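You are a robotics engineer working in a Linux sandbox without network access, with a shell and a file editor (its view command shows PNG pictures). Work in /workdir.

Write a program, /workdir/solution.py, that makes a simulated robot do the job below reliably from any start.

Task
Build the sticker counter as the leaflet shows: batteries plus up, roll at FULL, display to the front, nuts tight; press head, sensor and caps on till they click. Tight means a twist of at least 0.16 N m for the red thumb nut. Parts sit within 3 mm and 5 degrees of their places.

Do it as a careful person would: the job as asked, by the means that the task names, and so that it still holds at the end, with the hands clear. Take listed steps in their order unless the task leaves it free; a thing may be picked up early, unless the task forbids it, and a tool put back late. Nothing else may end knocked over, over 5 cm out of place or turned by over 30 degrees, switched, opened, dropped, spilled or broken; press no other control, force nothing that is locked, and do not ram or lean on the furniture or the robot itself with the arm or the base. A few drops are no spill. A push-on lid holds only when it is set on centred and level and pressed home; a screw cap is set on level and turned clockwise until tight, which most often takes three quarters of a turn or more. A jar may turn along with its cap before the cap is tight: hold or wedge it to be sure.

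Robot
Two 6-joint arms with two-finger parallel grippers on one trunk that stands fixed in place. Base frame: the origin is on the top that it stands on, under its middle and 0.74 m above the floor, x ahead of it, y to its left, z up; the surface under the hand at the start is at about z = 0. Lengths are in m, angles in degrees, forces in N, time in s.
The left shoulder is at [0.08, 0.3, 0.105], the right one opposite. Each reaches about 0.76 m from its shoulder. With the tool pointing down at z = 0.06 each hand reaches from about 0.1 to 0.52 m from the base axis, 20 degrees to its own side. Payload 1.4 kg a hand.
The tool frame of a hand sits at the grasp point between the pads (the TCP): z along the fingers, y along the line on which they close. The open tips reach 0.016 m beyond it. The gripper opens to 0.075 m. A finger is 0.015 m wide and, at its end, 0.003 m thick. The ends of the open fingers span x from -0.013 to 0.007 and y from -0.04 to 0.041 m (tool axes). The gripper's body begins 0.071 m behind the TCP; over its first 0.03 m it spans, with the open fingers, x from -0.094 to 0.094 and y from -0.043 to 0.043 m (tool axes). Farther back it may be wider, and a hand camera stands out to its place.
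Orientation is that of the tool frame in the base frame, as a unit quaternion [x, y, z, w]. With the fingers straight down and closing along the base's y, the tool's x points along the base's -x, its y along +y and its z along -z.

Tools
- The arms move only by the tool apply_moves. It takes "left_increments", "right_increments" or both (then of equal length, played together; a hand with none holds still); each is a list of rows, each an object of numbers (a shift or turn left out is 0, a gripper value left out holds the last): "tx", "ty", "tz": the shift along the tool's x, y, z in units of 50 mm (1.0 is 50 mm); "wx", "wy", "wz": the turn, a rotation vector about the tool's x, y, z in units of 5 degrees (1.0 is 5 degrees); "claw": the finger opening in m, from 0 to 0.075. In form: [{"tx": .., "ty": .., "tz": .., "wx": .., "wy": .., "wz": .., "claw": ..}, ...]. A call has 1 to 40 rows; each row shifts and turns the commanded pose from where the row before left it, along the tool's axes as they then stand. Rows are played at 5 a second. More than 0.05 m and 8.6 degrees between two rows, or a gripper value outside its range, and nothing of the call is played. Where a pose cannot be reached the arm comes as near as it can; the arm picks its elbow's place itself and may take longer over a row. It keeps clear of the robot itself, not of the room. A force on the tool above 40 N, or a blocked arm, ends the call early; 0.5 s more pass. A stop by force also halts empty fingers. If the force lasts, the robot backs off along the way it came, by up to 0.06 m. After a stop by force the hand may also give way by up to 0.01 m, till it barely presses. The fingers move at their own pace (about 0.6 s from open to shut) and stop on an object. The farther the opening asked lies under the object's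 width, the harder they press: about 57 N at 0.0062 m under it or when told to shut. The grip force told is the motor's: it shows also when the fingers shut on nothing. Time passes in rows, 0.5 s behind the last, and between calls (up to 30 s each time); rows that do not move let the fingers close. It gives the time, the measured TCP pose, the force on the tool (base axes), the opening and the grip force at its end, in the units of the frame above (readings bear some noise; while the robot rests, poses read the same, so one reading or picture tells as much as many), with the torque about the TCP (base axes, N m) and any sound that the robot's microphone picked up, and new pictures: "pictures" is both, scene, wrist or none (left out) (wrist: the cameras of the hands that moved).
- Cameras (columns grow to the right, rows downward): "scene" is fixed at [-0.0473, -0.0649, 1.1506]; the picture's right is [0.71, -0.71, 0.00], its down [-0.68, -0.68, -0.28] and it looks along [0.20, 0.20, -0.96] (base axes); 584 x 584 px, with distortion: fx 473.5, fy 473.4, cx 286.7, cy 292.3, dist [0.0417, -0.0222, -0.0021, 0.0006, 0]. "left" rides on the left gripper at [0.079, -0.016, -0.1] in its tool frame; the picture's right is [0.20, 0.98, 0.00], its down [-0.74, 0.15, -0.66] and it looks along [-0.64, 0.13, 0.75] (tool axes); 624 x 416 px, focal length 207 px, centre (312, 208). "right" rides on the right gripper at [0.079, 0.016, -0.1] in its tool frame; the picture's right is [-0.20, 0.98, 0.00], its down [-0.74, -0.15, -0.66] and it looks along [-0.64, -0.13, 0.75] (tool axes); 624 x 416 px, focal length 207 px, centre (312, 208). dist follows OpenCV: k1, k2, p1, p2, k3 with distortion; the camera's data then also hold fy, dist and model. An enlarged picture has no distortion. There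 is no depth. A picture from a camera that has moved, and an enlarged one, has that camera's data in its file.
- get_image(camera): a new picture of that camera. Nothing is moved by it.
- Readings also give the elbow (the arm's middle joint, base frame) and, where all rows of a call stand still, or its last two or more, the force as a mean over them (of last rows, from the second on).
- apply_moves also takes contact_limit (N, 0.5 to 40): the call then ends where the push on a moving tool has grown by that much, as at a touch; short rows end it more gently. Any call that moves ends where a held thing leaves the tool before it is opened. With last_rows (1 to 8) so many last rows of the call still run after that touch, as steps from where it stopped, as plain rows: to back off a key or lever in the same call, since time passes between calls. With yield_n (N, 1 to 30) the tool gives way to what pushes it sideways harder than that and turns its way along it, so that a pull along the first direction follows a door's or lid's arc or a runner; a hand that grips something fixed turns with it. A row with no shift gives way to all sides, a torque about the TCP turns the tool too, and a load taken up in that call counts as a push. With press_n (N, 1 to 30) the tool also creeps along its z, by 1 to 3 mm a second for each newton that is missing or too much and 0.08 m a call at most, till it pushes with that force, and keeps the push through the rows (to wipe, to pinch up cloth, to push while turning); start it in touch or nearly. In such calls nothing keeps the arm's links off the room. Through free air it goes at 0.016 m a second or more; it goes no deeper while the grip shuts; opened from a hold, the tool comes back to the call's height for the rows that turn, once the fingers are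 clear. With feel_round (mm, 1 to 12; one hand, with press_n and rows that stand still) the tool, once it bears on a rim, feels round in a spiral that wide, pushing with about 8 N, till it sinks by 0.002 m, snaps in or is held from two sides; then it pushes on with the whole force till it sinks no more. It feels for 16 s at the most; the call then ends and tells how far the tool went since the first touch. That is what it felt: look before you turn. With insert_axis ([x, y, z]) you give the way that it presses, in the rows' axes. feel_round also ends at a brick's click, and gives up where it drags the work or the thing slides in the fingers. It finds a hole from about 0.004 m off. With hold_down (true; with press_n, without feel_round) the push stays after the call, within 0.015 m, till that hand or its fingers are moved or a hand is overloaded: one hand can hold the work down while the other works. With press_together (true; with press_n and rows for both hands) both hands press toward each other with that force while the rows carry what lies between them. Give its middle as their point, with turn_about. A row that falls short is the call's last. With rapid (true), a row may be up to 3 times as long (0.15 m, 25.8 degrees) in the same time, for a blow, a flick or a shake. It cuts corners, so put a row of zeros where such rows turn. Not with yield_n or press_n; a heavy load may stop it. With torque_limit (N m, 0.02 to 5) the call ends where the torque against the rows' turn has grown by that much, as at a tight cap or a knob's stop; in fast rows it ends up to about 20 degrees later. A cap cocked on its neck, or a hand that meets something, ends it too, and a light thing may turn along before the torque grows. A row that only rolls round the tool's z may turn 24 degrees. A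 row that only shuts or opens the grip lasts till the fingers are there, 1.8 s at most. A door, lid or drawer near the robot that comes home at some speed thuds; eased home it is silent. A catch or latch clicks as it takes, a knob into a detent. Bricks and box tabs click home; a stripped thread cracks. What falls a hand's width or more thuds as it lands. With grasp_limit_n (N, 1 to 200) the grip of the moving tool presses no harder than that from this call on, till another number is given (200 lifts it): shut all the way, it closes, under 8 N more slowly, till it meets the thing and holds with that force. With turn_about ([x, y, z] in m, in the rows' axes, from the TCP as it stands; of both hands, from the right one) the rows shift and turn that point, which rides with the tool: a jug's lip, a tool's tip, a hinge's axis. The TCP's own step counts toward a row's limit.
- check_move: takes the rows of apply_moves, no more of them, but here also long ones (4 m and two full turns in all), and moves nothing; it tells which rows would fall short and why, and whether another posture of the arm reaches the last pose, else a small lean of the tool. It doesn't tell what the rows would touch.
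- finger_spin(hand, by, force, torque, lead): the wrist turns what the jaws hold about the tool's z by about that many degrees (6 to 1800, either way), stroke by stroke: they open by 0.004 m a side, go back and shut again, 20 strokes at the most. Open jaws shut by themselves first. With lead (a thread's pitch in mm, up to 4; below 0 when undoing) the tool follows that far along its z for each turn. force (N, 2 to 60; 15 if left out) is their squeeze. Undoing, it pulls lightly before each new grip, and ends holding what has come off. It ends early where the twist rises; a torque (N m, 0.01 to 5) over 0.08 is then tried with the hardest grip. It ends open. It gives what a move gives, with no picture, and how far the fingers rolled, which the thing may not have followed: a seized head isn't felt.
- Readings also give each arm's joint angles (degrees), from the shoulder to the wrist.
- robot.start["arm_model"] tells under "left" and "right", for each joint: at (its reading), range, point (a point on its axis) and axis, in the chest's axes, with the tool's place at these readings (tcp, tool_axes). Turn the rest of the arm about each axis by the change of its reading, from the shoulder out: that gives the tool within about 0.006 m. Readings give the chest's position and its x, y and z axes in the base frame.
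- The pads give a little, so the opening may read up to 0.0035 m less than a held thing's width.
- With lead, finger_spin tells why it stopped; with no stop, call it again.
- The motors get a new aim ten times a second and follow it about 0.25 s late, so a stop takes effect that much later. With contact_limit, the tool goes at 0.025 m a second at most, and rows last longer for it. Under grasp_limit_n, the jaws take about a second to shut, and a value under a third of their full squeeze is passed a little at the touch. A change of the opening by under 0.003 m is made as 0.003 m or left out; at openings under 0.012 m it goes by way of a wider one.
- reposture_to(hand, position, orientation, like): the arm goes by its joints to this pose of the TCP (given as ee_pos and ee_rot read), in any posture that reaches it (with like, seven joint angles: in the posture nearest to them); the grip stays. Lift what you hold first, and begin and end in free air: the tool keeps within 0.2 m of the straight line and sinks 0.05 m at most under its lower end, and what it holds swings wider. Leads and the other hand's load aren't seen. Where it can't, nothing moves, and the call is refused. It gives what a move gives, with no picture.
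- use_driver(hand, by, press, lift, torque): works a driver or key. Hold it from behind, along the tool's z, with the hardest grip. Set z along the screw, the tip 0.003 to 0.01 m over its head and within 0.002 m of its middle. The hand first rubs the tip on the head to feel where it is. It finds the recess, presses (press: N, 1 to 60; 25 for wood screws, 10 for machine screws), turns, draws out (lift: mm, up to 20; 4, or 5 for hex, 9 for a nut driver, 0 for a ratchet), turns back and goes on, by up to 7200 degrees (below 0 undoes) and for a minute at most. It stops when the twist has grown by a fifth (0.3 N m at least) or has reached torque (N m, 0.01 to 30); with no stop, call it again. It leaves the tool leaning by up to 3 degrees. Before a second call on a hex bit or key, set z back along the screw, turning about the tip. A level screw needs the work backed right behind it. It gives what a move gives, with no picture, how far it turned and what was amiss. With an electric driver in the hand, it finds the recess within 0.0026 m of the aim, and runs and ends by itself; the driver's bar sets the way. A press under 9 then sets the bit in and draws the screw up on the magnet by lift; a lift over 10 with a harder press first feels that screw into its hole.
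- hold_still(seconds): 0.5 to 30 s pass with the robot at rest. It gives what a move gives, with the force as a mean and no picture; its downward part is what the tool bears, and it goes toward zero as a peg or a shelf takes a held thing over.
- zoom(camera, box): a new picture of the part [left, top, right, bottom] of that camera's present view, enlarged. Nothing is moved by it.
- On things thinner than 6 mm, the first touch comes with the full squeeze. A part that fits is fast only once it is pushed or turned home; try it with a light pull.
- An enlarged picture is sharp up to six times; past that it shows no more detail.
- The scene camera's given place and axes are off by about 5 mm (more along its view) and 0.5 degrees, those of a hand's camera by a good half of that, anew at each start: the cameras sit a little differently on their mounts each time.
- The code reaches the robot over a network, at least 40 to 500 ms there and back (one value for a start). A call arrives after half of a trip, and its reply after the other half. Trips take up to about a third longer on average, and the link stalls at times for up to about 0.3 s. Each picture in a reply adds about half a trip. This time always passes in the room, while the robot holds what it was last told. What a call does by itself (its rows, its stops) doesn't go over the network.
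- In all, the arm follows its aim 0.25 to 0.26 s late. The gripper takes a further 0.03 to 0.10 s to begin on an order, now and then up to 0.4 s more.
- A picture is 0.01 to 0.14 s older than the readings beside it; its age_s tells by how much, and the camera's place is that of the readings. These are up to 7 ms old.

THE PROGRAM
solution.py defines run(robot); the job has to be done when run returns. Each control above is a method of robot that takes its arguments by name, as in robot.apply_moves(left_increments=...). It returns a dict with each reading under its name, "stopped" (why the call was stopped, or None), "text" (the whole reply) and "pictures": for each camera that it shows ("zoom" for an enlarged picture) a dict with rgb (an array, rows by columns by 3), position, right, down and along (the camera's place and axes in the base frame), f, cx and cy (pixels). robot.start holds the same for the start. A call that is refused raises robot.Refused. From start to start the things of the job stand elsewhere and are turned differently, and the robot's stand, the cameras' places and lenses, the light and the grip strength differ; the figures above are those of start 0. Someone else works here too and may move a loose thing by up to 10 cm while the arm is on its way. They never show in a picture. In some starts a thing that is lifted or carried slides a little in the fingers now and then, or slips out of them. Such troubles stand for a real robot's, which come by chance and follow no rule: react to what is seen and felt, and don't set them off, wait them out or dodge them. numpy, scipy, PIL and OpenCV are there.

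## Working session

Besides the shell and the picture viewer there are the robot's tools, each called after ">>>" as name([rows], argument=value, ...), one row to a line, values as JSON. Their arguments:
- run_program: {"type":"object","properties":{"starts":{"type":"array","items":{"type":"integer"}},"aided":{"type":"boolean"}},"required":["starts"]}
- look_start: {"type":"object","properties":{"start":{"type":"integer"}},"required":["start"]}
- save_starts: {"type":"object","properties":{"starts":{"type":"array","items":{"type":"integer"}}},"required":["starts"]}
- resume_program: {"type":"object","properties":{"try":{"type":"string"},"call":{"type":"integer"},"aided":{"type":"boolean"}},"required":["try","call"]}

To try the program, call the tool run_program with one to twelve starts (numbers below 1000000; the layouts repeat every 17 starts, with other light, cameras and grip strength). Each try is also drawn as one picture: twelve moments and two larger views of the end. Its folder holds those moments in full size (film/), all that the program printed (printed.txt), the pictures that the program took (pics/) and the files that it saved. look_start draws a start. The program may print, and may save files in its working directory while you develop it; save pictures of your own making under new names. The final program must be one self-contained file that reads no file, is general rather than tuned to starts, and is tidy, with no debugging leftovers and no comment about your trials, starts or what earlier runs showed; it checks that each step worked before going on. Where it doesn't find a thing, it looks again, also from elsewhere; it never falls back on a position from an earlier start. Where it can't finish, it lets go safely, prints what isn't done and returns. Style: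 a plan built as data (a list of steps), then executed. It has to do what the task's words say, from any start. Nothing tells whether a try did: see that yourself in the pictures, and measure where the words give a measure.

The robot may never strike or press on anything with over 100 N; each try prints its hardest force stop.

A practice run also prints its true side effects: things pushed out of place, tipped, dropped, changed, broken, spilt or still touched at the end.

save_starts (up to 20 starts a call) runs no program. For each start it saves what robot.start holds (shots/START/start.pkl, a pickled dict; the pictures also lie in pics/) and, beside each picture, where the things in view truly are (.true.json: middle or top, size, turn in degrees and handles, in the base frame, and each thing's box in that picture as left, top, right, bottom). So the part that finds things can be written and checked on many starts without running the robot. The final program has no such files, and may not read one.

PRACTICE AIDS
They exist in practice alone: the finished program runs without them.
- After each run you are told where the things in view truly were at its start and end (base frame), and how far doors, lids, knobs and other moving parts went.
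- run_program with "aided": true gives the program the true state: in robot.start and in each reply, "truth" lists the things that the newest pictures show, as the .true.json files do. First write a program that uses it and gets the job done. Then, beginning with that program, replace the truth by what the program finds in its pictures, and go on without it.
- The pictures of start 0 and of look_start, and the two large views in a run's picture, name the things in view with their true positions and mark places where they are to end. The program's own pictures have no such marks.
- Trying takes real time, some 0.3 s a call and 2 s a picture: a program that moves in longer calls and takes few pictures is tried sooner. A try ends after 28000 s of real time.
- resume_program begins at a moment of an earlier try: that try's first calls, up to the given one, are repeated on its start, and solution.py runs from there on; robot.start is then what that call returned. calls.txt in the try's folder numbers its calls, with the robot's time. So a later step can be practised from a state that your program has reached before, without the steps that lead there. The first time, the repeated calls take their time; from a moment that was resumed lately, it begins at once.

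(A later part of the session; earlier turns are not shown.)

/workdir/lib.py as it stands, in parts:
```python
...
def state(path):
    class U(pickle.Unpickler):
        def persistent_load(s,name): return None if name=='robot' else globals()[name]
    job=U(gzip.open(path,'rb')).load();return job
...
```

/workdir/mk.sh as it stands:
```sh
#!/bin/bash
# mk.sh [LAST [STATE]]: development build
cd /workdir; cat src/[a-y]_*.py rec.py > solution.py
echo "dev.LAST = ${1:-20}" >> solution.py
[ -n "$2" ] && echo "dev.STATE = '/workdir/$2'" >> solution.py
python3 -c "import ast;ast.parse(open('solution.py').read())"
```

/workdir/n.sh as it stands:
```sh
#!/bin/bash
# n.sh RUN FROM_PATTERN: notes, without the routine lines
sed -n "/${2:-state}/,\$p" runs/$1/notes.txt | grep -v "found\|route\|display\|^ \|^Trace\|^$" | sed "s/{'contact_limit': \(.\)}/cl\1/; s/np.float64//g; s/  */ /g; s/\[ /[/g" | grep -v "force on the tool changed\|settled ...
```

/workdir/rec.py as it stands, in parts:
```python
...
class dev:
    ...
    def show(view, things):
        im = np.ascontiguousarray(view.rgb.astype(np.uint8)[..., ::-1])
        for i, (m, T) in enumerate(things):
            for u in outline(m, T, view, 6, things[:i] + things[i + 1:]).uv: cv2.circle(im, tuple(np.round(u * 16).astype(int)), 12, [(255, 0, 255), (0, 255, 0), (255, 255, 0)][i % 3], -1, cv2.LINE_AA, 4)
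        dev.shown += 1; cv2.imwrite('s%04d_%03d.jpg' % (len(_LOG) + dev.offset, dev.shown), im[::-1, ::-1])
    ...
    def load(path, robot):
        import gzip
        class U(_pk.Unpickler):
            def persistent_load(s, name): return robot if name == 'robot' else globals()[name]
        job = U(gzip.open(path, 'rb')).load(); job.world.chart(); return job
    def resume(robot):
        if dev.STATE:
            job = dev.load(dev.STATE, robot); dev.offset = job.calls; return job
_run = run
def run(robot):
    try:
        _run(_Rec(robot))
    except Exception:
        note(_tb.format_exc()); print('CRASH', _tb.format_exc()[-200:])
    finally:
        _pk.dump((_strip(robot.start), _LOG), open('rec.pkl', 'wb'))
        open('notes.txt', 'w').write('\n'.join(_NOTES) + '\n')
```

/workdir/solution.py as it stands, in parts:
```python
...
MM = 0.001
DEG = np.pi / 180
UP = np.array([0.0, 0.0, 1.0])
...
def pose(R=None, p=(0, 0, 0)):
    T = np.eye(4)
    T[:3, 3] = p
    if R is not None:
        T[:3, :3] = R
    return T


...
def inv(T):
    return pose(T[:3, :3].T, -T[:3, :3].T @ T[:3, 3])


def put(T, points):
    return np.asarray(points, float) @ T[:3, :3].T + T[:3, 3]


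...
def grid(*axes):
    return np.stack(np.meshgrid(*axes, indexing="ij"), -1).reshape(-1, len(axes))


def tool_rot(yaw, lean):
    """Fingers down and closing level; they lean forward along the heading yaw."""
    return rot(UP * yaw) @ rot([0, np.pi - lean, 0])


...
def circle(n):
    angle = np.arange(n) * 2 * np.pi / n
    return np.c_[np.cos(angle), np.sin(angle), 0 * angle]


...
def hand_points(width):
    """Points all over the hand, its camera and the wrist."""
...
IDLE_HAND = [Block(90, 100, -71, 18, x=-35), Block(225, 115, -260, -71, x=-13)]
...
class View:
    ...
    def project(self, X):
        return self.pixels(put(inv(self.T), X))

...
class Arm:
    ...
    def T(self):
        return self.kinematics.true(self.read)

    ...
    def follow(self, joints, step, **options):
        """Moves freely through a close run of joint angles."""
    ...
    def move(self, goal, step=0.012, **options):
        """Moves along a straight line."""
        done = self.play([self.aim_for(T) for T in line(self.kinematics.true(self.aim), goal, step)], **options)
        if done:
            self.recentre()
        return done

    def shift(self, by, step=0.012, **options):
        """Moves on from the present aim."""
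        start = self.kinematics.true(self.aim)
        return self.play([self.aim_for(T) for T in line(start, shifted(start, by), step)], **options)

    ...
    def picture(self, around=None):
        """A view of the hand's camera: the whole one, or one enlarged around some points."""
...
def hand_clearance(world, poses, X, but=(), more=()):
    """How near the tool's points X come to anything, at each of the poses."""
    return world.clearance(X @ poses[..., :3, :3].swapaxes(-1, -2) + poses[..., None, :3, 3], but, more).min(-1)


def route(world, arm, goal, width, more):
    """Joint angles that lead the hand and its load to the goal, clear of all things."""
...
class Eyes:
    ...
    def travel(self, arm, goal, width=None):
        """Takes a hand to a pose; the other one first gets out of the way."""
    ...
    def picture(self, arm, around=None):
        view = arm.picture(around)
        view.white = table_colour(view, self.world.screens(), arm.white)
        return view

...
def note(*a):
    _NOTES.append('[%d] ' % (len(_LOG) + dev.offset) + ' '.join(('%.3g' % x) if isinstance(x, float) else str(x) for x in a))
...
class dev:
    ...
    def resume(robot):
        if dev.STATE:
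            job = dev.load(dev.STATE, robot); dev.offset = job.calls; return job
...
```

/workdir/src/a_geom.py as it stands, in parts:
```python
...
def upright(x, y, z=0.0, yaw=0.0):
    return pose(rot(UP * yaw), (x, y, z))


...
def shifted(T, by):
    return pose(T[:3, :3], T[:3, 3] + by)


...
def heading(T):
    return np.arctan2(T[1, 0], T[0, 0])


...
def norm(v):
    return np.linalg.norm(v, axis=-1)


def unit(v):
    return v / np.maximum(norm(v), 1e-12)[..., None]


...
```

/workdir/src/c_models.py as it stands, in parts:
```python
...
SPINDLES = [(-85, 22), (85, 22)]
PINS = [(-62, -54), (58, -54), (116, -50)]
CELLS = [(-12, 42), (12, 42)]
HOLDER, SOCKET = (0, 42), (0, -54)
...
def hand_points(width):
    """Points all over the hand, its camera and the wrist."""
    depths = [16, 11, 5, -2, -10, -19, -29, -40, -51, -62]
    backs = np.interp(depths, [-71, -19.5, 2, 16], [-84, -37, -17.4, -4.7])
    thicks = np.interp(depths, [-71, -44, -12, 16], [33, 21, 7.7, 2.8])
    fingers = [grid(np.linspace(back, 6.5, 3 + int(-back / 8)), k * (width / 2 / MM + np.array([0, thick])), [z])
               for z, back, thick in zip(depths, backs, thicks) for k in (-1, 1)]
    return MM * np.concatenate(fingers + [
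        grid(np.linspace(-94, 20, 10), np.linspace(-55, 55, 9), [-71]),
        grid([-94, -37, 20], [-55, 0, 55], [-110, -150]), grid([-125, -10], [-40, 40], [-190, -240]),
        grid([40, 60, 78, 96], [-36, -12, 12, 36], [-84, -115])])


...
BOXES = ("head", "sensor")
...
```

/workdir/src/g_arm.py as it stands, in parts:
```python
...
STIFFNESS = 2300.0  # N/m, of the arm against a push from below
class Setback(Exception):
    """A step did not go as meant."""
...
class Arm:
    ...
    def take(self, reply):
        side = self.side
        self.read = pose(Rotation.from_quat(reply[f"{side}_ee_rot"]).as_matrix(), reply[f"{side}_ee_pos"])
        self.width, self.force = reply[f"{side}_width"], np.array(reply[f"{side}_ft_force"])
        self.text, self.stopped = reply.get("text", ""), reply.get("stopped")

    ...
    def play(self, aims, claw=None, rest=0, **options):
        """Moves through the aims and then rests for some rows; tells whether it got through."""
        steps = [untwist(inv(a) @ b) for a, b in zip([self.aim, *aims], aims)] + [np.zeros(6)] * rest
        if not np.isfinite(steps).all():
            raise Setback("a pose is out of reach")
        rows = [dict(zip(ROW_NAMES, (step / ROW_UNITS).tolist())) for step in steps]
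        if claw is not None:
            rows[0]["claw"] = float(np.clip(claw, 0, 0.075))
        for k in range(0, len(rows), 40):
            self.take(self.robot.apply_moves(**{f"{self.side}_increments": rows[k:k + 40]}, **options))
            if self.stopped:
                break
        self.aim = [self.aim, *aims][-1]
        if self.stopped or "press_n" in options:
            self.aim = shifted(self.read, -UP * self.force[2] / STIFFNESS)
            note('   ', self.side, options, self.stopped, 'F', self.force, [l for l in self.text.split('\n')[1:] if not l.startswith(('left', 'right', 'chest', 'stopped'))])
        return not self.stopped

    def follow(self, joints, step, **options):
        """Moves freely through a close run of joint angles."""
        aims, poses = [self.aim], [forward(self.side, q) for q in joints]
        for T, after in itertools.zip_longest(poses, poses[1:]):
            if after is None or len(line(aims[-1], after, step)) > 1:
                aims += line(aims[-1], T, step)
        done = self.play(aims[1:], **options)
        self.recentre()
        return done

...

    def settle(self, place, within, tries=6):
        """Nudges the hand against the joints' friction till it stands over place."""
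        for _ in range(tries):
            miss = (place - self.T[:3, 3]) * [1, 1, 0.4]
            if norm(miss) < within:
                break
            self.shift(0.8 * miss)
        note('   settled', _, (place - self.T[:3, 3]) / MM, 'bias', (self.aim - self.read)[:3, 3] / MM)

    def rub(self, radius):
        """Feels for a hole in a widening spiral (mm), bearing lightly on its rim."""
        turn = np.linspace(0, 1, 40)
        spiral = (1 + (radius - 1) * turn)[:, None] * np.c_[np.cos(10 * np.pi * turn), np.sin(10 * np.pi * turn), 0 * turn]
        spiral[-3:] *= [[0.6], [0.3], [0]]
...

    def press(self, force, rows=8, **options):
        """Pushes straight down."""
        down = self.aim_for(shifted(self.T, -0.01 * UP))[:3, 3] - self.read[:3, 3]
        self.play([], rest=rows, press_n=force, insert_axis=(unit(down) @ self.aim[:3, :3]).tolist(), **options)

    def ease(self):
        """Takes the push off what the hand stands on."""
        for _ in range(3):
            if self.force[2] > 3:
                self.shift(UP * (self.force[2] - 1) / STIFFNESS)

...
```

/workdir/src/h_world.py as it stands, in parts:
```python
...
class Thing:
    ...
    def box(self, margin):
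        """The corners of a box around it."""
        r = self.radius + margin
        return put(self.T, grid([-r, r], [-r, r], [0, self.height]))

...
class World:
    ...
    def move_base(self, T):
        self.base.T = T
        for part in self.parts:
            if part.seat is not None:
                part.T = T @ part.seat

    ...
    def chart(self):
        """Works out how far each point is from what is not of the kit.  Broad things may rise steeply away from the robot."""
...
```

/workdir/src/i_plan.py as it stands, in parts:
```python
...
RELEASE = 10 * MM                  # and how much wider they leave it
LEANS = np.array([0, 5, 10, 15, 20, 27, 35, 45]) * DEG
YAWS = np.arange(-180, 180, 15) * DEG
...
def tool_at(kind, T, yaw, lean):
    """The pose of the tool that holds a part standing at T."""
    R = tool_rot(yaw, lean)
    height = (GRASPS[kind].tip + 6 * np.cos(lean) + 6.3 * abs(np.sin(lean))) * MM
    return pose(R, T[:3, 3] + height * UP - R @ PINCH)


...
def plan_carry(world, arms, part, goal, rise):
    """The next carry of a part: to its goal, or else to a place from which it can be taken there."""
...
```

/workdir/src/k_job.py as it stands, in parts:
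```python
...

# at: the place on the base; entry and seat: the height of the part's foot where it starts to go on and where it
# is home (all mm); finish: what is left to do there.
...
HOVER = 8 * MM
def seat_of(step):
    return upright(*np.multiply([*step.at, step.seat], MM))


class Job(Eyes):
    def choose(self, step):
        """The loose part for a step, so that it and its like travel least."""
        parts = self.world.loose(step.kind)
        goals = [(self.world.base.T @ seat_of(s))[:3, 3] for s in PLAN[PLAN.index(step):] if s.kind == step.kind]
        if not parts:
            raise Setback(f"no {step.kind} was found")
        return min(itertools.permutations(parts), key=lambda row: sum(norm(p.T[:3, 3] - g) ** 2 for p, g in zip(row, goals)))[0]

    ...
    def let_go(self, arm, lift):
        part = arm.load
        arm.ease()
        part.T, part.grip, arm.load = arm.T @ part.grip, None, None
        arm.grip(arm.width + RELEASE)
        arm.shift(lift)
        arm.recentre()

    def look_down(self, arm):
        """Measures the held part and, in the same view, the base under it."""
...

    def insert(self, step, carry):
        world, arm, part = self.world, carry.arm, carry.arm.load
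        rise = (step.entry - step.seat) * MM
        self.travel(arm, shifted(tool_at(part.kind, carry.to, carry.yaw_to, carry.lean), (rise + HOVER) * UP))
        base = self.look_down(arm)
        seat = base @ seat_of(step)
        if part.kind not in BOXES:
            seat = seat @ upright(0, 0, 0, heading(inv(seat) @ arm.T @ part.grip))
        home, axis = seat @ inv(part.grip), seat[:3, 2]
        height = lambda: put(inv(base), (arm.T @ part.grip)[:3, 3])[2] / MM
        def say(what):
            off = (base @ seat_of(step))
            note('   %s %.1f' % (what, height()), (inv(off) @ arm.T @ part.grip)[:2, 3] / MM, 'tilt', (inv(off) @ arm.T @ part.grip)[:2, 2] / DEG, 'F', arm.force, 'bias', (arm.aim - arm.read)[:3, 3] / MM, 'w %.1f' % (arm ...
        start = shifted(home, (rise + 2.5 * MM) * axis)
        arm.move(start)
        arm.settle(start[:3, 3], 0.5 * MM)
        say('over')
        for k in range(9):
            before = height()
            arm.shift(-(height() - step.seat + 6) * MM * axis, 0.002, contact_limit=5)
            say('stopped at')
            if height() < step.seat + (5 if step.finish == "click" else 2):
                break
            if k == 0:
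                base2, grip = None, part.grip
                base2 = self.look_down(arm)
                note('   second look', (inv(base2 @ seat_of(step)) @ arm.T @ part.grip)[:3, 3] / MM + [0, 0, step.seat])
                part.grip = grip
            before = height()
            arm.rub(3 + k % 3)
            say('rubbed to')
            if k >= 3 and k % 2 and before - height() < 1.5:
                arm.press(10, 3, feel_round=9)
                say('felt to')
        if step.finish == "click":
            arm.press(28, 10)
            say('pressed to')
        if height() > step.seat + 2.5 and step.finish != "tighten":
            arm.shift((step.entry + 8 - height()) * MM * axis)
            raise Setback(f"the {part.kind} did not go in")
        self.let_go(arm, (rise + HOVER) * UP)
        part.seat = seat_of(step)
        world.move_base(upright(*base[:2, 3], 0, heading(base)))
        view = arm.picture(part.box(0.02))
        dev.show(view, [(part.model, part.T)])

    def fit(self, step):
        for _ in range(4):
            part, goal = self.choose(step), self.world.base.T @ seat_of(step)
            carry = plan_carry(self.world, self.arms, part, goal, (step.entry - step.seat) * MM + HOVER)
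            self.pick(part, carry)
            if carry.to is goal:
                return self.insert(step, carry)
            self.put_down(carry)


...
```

```bash
cd /workdir; cat > x1.py <<'E'
def _run(robot):
    job=dev.resume(robot);a,b=job.arms;B=job.world.base.T;S=put(B,[-.085,.022,.1])
    for w,yaw,pts in((.04,-90,[(-115,0),(-115,45),(-100,0),(-100,45),(-100,-45),(-100,62),(-85,20),(-85,45),(-85,-45),(-85,62),(-85,78),(-65,0),(-65,25),(-65,45),(-65,-45),(-65,62),(-45,25),(-45,45),(-45,62)]),(.04,90,[(0,45),(0,62),(0,-62),(18,25),(18,-45),(35,0),(60,0),(85,-16),(100,-16)])):
        for x,y in pts:
            R=tool_rot(yaw*DEG,0);p=S-R@[x*MM,y*MM,0];top=pose(R,np.r_[p[:2],.125])
            low=[z for z in np.arange(.12,.018,-.002) if hand_clearance(job.world,pose(R,np.r_[p[:2],z]),hand_points(w)[hand_points(w)[:,2]>-.012])>.004]
            try: a.move(top,claw=w) if (x,y)!=pts[0] else job.travel(a,top,w)
            except Setback as e: note(x,y,e);continue
            zmin=min(low)
            a.shift(UP*-.02);done=a.shift(UP*(zmin-.105),.004,contact_limit=5)
            note('probe',x,y,'free to' if done else 'TOUCH at',put(inv(a.T),S)/MM,'tcp z %.0f'%(a.T[2,3]/MM))
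            a.move(top)
    job.travel(a,pose(tool_rot(-90*DEG,0),(.25,.02,.15)),.04)
    for yaw in(-90,-45,0,45):
        a.move(pose(tool_rot(yaw*DEG,0),(.25,.02,.15)))
        if yaw==-90: b.follow(route(job.world,b,pose(tool_rot(100*DEG,50*DEG),(.27,-.12,.12)),0,[(IDLE_HAND,a.T)]),.03)
        v=b.picture(put(a.T,grid([-.11,.11],[-.07,.07],[-.14,.02])));im=np.ascontiguousarray(v.rgb[...,::-1])
        for u in v.project(put(a.T,hand_points(.04))): cv2.circle(im,tuple(np.round(u).astype(int)),1,(0,0,255),-1)
        cv2.imwrite('h%d.jpg'%yaw,im[::-1,::-1])
E
./mk.sh 14 runs/012_start6/state00.pkl; cat x1.py >> solution.py; grep "state 0" runs/012_start6/notes.txt
```

```text
[46] state 0 cpu 50 mem 242
```

>>> resume_program(try="runs/012_start6", call=46)

```text
start 6: the program ran to its end; ended at 380 s after 112 calls; force stops 0; side effects: none; picture: runs/013_start6/film.png
truly, at the start (base frame, m): sticker counter base middle [0.337, 0.123, 0.05], turned -90.0 degrees; brass thrust bush middle [0.487, 0.301, 0.006], turned 46.0 degrees; orange reel platter middle [0.23, 0.366, 0.018], turned 61.0 degrees; clear top flange middle [0.181, -0.319, 0.008], turned -107.0 degrees; brass thrust bush middle [0.094, 0.446, 0.006], turned 62.0 degrees; orange reel platter middle [0.392, 0.378, 0.018], turned -161.0 degrees; clear top flange middle [0.402, -0.105, 0.008], turned -123.0 degrees; full sticker roll middle [0.311, 0.514, 0.017], turned -102.0 degrees; empty card core middle [0.216, 0.162, 0.017], turned -93.0 degrees; white guide roller middle [0.241, -0.125, 0.018], turned -146.0 degrees; white guide roller middle [0.388, -0.238, 0.018], turned -8.0 degrees; green battery middle [0.189, -0.148, 0.025], turned -64.0 degrees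; green battery middle [0.491, 0.107, 0.025], turned 119.0 degrees; red thumb nut middle [0.447, 0.229, 0.007], turned -106.0 degrees; red thumb nut middle [0.457, 0.167, 0.007], turned -25.0 degrees; black pin cap middle [0.307, -0.379, 0.006], turned 22.0 degrees
truly, at the end (base frame, m): sticker counter base middle [0.337, 0.123, 0.05], turned -90.0 degrees; brass thrust bush middle [0.487, 0.301, 0.006], turned 46.0 degrees; orange reel platter middle [0.23, 0.366, 0.018], turned 61.0 degrees; clear top flange middle [0.181, -0.319, 0.008], turned -107.0 degrees; brass thrust bush middle [0.094, 0.446, 0.006], turned 62.0 degrees; orange reel platter middle [0.392, 0.378, 0.018], turned -161.0 degrees; clear top flange middle [0.402, -0.105, 0.008], turned -123.0 degrees; full sticker roll middle [0.311, 0.514, 0.017], turned -102.0 degrees; empty card core middle [0.216, 0.162, 0.017], turned -93.0 degrees; white guide roller middle [0.172, 0.093, 0.018], turned -46.0 degrees; white guide roller middle [0.241, -0.125, 0.018], turned -146.0 degrees; white guide roller middle [0.388, -0.238, 0.018], turned -8.0 degrees; green battery middle [0.189, -0.148, 0.025], turned -64.0 degrees; green battery middle [0.491, 0.107, 0.025], turned 119.0 degrees; red thumb nut middle [0.447, 0.229, 0.007], turned -106.0 degrees; red thumb nut middle [0.457, 0.167, 0.007], turned -25.0 degrees
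CRASH s = route(self.world, mover, to, claw or 0.0, [(IDLE_HAND, idle.T)])
  File "solution.py", line 1107, in route
    raise Setback("a place is out of reach")
<run_path>.Setback: a place is out of reach
```

```bash
cd /workdir; ./n.sh 013_start6 '\[' | cut -c1-100
```

```text
[49] probe -115 0 free to [-114.6 -0.9 -74.3] tcp z 25
[53] probe -115 45 free to [-115. 43.2 -79.9] tcp z 20
[57] probe -100 0 free to [-101.2 -2.5 -79.9] tcp z 20
[61] probe -100 45 free to [-100. 44.6 -80.2] tcp z 20
[65] probe -100 -45 free to [-100.7 -46.7 -79. ] tcp z 21
[69] probe -100 62 free to [-100.2 60. -80.8] tcp z 20
[73] probe -85 20 TOUCH at [-83.8 18.2 -70.3] tcp z 29
[77] probe -85 45 TOUCH at [-85.3 44.9 -50.2] tcp z 49
[81] probe -85 -45 TOUCH at [-84.2 -45.3 -49.2] tcp z 50
[85] probe -85 62 free to [-84.2 62.6 -79.8] tcp z 21
[89] probe -85 78 free to [-84.1 79.5 -79.9] tcp z 20
[93] probe -65 0 free to [-63.7 1.9 -63.2] tcp z 37
[97] probe -65 25 TOUCH at [-64.3 27.6 -41.2] tcp z 59
[101] probe -65 45 TOUCH at [-64.3 45.7 -50.4] tcp z 50
[105] probe -65 -45 TOUCH at [-62.9 -46.8 -50.5] tcp z 50
[109] probe -65 62 free to [-65.5 62.2 -61.5] tcp z 39
[113] probe -45 25 TOUCH at [-45.1 26.9 -25. ] tcp z 76
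[117] probe -45 45 TOUCH at [-43.7 45.9 -53.9] tcp z 46
[121] probe -45 62 free to [-44.6 62.1 -56.2] tcp z 44
[125] probe 0 45 TOUCH at [-1.1 49. -52.7] tcp z 48
[129] probe 0 62 free to [0.5 62.4 -55.3] tcp z 45
[133] probe 0 -62 free to [0.3 -61.5 -55.4] tcp z 45
[137] probe 18 25 free to [18.1 24. -54. ] tcp z 46
[141] probe 18 -45 free to [20. -44.3 -55.2] tcp z 45
[145] probe 35 0 free to [37. 1.3 -54. ] tcp z 46
[149] probe 60 0 free to [62.1 1. -54.8] tcp z 45
[153] probe 85 -16 free to [86.8 -15.4 -78.2] tcp z 22
[157] probe 100 -16 free to [102. -15.9 -79.5] tcp z 21
[158] Traceback (most recent call last):
<run_path>.Setback: a place is out of reach
```

```bash
cd /workdir; python3 - <<'E'
def sub(f,a,b):
    s=open(f).read();assert s.count(a)>=1,(f,a);open(f,'w').write(s.replace(a,b))
sub('src/c_models.py','''    depths = [16, 11, 5, -2, -10, -19, -29, -40, -51, -62]
    backs = np.interp(depths, [-71, -19.5, 2, 16], [-84, -37, -17.4, -4.7])
    thicks = np.interp(depths, [-71, -44, -12, 16], [33, 21, 7.7, 2.8])
    fingers = [grid(np.linspace(back, 6.5, 3 + int(-back / 8)), k * (width / 2 / MM + np.array([0, thick])), [z])
''','''    depths = [16, 11, 5, -2, -10, -19, -29, -40, -49, -60]
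    backs = np.interp(depths, [-49, -40, -19.5, 2, 16], [-95, -60, -37, -17.4, -4.7])
    thicks = np.interp(depths, [-60, -49, -40, -12, 16], [35, 29, 20, 7.7, 2.8])
    fingers = [grid(np.linspace(back, 6.5, 3 + int(-back / 10)), k * (width / 2 / MM + np.linspace(0, thick, 2 + int(thick / 15))), [z])
''')
sub('src/i_plan.py','LEANS = np.array([0, 5, 10, 15, 20, 27, 35, 45]) * DEG','LEANS = np.array([0, 5, 10, 15, 20, 27, 35, 45, -7, -15, -25, -35]) * DEG')
s=open('src/g_arm.py').read()
a=s.index('        for k in range(0, len(rows), 40):');b=s.index('    def follow')
s=s[:a]+'''        for k in range(0, len(rows), 40):
            self.take(self.robot.apply_moves(**{f"{self.side}_increments": rows[k:k + 40]}, **options))
            if self.stopped:
                break
        start, self.aim = self.aim, [self.aim, *aims][-1]
        if "row's line" in (self.stopped or ""):
            way = unit((self.aim - start)[:3, 3])
            self.aim = shifted(self.aim, way * (way @ (self.read - self.aim)[:3, 3]))
        elif self.stopped or "press_n" in options:
            self.aim = shifted(self.read, -UP * self.force[2] / STIFFNESS)
            note('   ', self.side, {k: v for k, v in options.items() if k != 'insert_axis'}, self.stopped, 'F', self.force, [l for l in self.text.split('\\n')[1:] if not l.startswith(('left', 'right', 'chest', 'stopped'))])
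        return not self.stopped

'''+s[b:]
a=s.index('    def settle');b=s.index('    def press')
s=s[:a]+'''    def settle(self, place, within, tries=6):
        """Nudges the hand against the joints' friction till it stands at place."""
        gain, last = 0.8, np.zeros(3)
        for _ in range(tries):
            miss = (place - self.T[:3, 3]) * [1, 1, 0.4]
            if norm(miss) < within:
                break
            gain *= 0.5 if miss @ last < -0.5 * last @ last else 1
            self.shift(gain * miss)
            last = miss
        note('   settled', _, (place - self.T[:3, 3]) / MM, 'bias', (self.aim - self.read)[:3, 3] / MM)

'''+s[b:]
open('src/g_arm.py','w').write(s)
s=open('src/k_job.py').read()
a=s.index('# at: the place');b=s.index('HOVER = ')
s=s[:a]+'''# at: the place on the base; gates: the heights of the part's foot at which it has to pass something; seat: that at
# which it is home (all mm); finish: what is left to do there.
Step = namedtuple("Step", "name kind at gates seat finish")
PLAN = (
    [Step(f"battery {k + 1}", "battery", at, (45.6,), 20.5, "set") for k, at in enumerate(CELLS)]
    + [Step("sensor", "sensor", SOCKET, (29.5,), 20, "click"), Step("head", "head", HOLDER, (71, 45.6), 20, "click")]
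    + [Step(f"bush {k + 1}", "bush", at, (100, 85.3), 20, "set") for k, at in enumerate(SPINDLES)]
    + [Step(f"platter {k + 1}", "platter", at, (100, 85.3), 32, "set") for k, at in enumerate(SPINDLES)]
    + [Step("full roll", "roll", SPINDLES[0], (100, 68), 36, "set"), Step("empty core", "core", SPINDLES[1], (100, 68), 36, "set")]
    + [Step(f"flange {k + 1}", "flange", at, (100, 85.3), 70, "set") for k, at in enumerate(SPINDLES)]
    + [Step(f"roller {k + 1}", "roller", at, (78,), 34, "set") for k, at in enumerate(PINS)]
    + [Step(f"cap {k + 1}", "cap", at, (78,), 70, "click") for k, at in enumerate(PINS)]
    + [Step(f"nut {k + 1}", "nut", at, (100,), 85, "tighten") for k, at in enumerate(SPINDLES)]
)
'''+s[b:]
a=s.index('    def insert');b=s.index('    def fit(')
s=s[:a]+'''    def insert(self, step, carry):
        world, arm, part = self.world, carry.arm, carry.arm.load
        rise = (step.gates[0] - step.seat) * MM + HOVER
        self.travel(arm, shifted(tool_at(part.kind, carry.to, carry.yaw_to, carry.lean), rise * UP))
        base = self.look_down(arm)
        spin = 0 if part.kind in BOXES else heading(inv(base) @ arm.T @ part.grip)
        tool = lambda z: base @ upright(*np.multiply([*step.at, z], MM), spin) @ inv(part.grip)
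        height = lambda: put(inv(base), (arm.T @ part.grip)[:3, 3])[2] / MM
        def say(what):
            off = (base @ seat_of(step))
            note('   %s %.1f' % (what, height()), (inv(off) @ arm.T @ part.grip)[:2, 3] / MM, 'tilt', (inv(off) @ arm.T @ part.grip)[:2, 2] / DEG, 'F', arm.force, 'w %.1f' % (arm.width / MM))
        home = step.gates[-1] - 4 if step.finish == "click" else step.seat + 2
        gates = list(step.gates)
        arm.move(tool(gates[0] + 3))
        for k in range(12):
            if len(gates) == 1 and k < 2 and height() > gates[0]:
                base = self.look_down(arm)
                say('seen')
            arm.settle(tool(gates[0] + 2.5)[:3, 3], 0.5 * MM if len(gates) == 1 else 1.0 * MM)
            say('over')
            if len(gates) > 1 and arm.shift((gates[1] + 2.5 - height()) * MM * base[:3, 2], 0.002, contact_limit=5):
                gates.pop(0)
                continue
            if len(gates) == 1:
                arm.shift(-(height() - step.seat + 6) * MM * base[:3, 2], 0.002, contact_limit=5)
            say('stopped at')
            if height() < home:
                break
            base = self.look_down(arm)
            say('seen')
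            if height() < gates[0] - 3:
                arm.press(10, 4)
                say('pushed to')
                arm.ease()
            elif k % 4 == 3:
                arm.press(10, 3, feel_round=9)
                say('felt to')
                arm.ease()
            if height() < home:
                break
            gates[0] = min(gates[0], height())
            arm.move(tool(gates[0] + 2.5))
        if step.finish == "click" and height() < home:
            arm.press(28, 10)
            say('pressed to')
        if height() > home and step.finish != "tighten":
            arm.move(tool(step.gates[0] + 8))
            raise Setback(f"the {part.kind} did not go in")
        self.let_go(arm, rise * UP)
        part.seat = seat_of(step)
        world.move_base(upright(*base[:2, 3], 0, heading(base)))
        view = arm.picture(part.box(0.02))
        dev.show(view, [(part.model, part.T)])

'''+s[b:]
s=s.replace('(step.entry - step.seat) * MM + HOVER','(step.gates[0] - step.seat) * MM + HOVER')
open('src/k_job.py','w').write(s)
E
cat > fake0.py <<'E'
from lib import *
import sys,time
j=state(sys.argv[1]);j.world.chart()
for step in PLAN[j.done:]:
    t=time.time();part=j.choose(step);note(step.name)
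    for _ in range(3):
        goal=j.world.base.T@seat_of(step)
        try: c=plan_carry(j.world,j.arms,part,goal,(step.gates[0]-step.seat)*MM+HOVER)
        except Setback as e: print(e);break
        part.T=c.to
        if c.to is goal: break
    part.seat=seat_of(step);part.T=goal
E
python3 fake0.py runs/012_start2/state03.pkl | tr '\n' ' ' | tr -s ' '; echo; python3 fake0.py runs/012_start6/state03.pkl | tr '\n' ' ' | tr -s ' '
```

```text
head direct right 4.0 [ 20. -62.41 89.53] bush 1 direct left 8.9 [ -25. 60. -180.] chosen left 7.6 [-25. 60. 90.] [130. 510. 0.] direct left 3.6 [ 0. 75. -45.] bush 2 direct left 3.9 [ 5. 45. -30.] platter 1 direct left 0.1 [ 0. 0. -45.] platter 2 direct left 0.8 [ 10. -15. -30.] full roll direct left 0.3 [ 0. 105. -90.] empty core direct left 1.5 [ 10. 30. -30.] flange 1 direct right 2.9 [ -7. -15. -45.] flange 2 direct right 7.4 [27. 60. 60.] chosen left 6.2 [ 27. -30. -15.] [330. 240. 0.] direct left 2.3 [ 5. -15. -30.] roller 1 direct right 0.4 [ 0. 0. 15.] roller 2 direct right 1.0 [10. 30. 45.] roller 3 direct right 6.6 [-15. 135. -75.] chosen right 5.8 [35. 30. 75.] [170. -50. 0.] direct left 1.7 [ 10. -75. -30.] cap 1 direct left 2.9 [ 5. -90. -60.] cap 2 direct right 4.1 [15. 75. 45.] cap 3 direct right 4.0 [ -7. -90. -75.] nut 1 direct left 1.3 [ 0. 15. -45.] nut 2 direct left 1.8 [ 5. -90. -30.] 
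head direct left 13.2 [ 35. -82.27 -90.2 ] chosen left 8.5 [ 35. -82.27 60. ] [150. 520. 0.] direct left 0.8 [ 5. 60. -90.2] bush 1 direct left 3.9 [ 0. 30. -75.] bush 2 direct left 5.0 [ -7. -105. -150.] platter 1 direct left 0.3 [ 5. 15. -15.] platter 2 direct left 1.0 [ 10. -15. -45.] full roll direct left 0.2 [ 5. 30. 0.] empty core direct left 1.8 [ 10. -45. -45.] flange 1 direct left 7.3 [ 27. -45. -15.] chosen right 5.4 [ 0. 30. 75.] [110. -90. 0.] direct left 2.4 [ 5. -90. -15.] flange 2 direct right 4.5 [-15. 60. 165.] roller 1 direct left 0.3 [ 0. -60. -60.] roller 2 direct left 0.9 [ 0. -180. -90.] roller 3 direct right 5.5 [ 5. -75. 30.] cap 1 direct left 2.8 [ 0. -75. -30.] cap 2 direct left 2.9 [ 5. -75. -45.] cap 3 direct right 3.7 [ 5. 0. 60.] nut 1 direct left 2.3 [ 5. 45. -15.] nut 2 direct left 3.7 [ 10. 60. -45.] 
```

```bash
cd /workdir; python3 - <<'E'
def sub(f,a,b):
    s=open(f).read();assert s.count(a)>=1,(f,a);open(f,'w').write(s.replace(a,b))
sub('rec.py','''        if dev.STATE:
            job = dev.load(dev.STATE, robot); dev.offset = job.calls; return job''','''        for path in (dev.STATE or '').split():
            job = dev.load('/workdir/' + path, robot)
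            if all(norm(a.read[:3, 3] - robot.start[a.side + '_ee_pos']) < .002 for a in job.arms): dev.offset = job.calls; return job
        assert robot.start['t'] < 1, 'no state fits\'''')
sub('mk.sh',"'/workdir/$2'","'$2'")
sub('rec.py',"print('CRASH', _tb.format_exc()[-200:])","print('CRASH', _tb.format_exc()[-70:])")
E
./mk.sh 18 "runs/012_start6/state03.pkl runs/012_start2/state03.pkl"
```

```text
(no output)
```

>>> resume_program(try="runs/012_start6", call=103)

```text
start 6: the program ran to its end; ended at 895 s after 426 calls; force stops 0; side effects: none; picture: runs/014_start6/film.png
truly, at the start (base frame, m): sticker counter base middle [0.337, 0.123, 0.05], turned -90.0 degrees; brass thrust bush middle [0.487, 0.301, 0.006], turned 46.0 degrees; orange reel platter middle [0.23, 0.366, 0.018], turned 61.0 degrees; clear top flange middle [0.181, -0.319, 0.008], turned -107.0 degrees; brass thrust bush middle [0.094, 0.446, 0.006], turned 62.0 degrees; orange reel platter middle [0.392, 0.378, 0.018], turned -161.0 degrees; clear top flange middle [0.402, -0.105, 0.008], turned -123.0 degrees; full sticker roll middle [0.311, 0.514, 0.017], turned -102.0 degrees; empty card core middle [0.216, 0.162, 0.017], turned -93.0 degrees; white guide roller middle [0.241, -0.125, 0.018], turned -146.0 degrees; white guide roller middle [0.388, -0.238, 0.018], turned -8.0 degrees; green battery middle [0.189, -0.148, 0.025], turned -64.0 degrees; green battery middle [0.491, 0.107, 0.025], turned 119.0 degrees; red thumb nut middle [0.447, 0.229, 0.007], turned -106.0 degrees; red thumb nut middle [0.457, 0.167, 0.007], turned -25.0 degrees; black pin cap middle [0.307, -0.379, 0.006], turned 22.0 degrees
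truly, at the end (base frame, m): sticker counter base middle [0.337, 0.123, 0.05], turned -90.0 degrees; orange reel platter middle [0.359, 0.038, 0.05], turned 30.0 degrees; clear top flange middle [0.359, 0.038, 0.078], turned -6.0 degrees; orange reel platter middle [0.359, 0.208, 0.05], turned 169.0 degrees; clear top flange middle [0.36, 0.209, 0.078], turned -3.0 degrees; full sticker roll middle [0.359, 0.208, 0.053], turned -132.0 degrees; empty card core middle [0.358, 0.038, 0.053], turned -92.0 degrees; white guide roller middle [0.284, 0.186, 0.052], turned -46.0 degrees; white guide roller middle [0.283, 0.066, 0.052], turned -57.0 degrees; white guide roller middle [0.287, 0.008, 0.052], turned 97.0 degrees; red thumb nut middle [0.447, 0.229, 0.007], turned -106.0 degrees; red thumb nut middle [0.457, 0.167, 0.007], turned -25.0 degrees; black pin cap middle [0.287, 0.008, 0.076], turned 82.0 degrees; black pin cap middle [0.284, 0.186, 0.076], turned 173.0 degrees; black pin cap middle [0.283, 0.066, 0.076], turned 17.0 degrees; yellow fork sensor middle [0.283, 0.124, 0.047], turned 90.0 degrees
```

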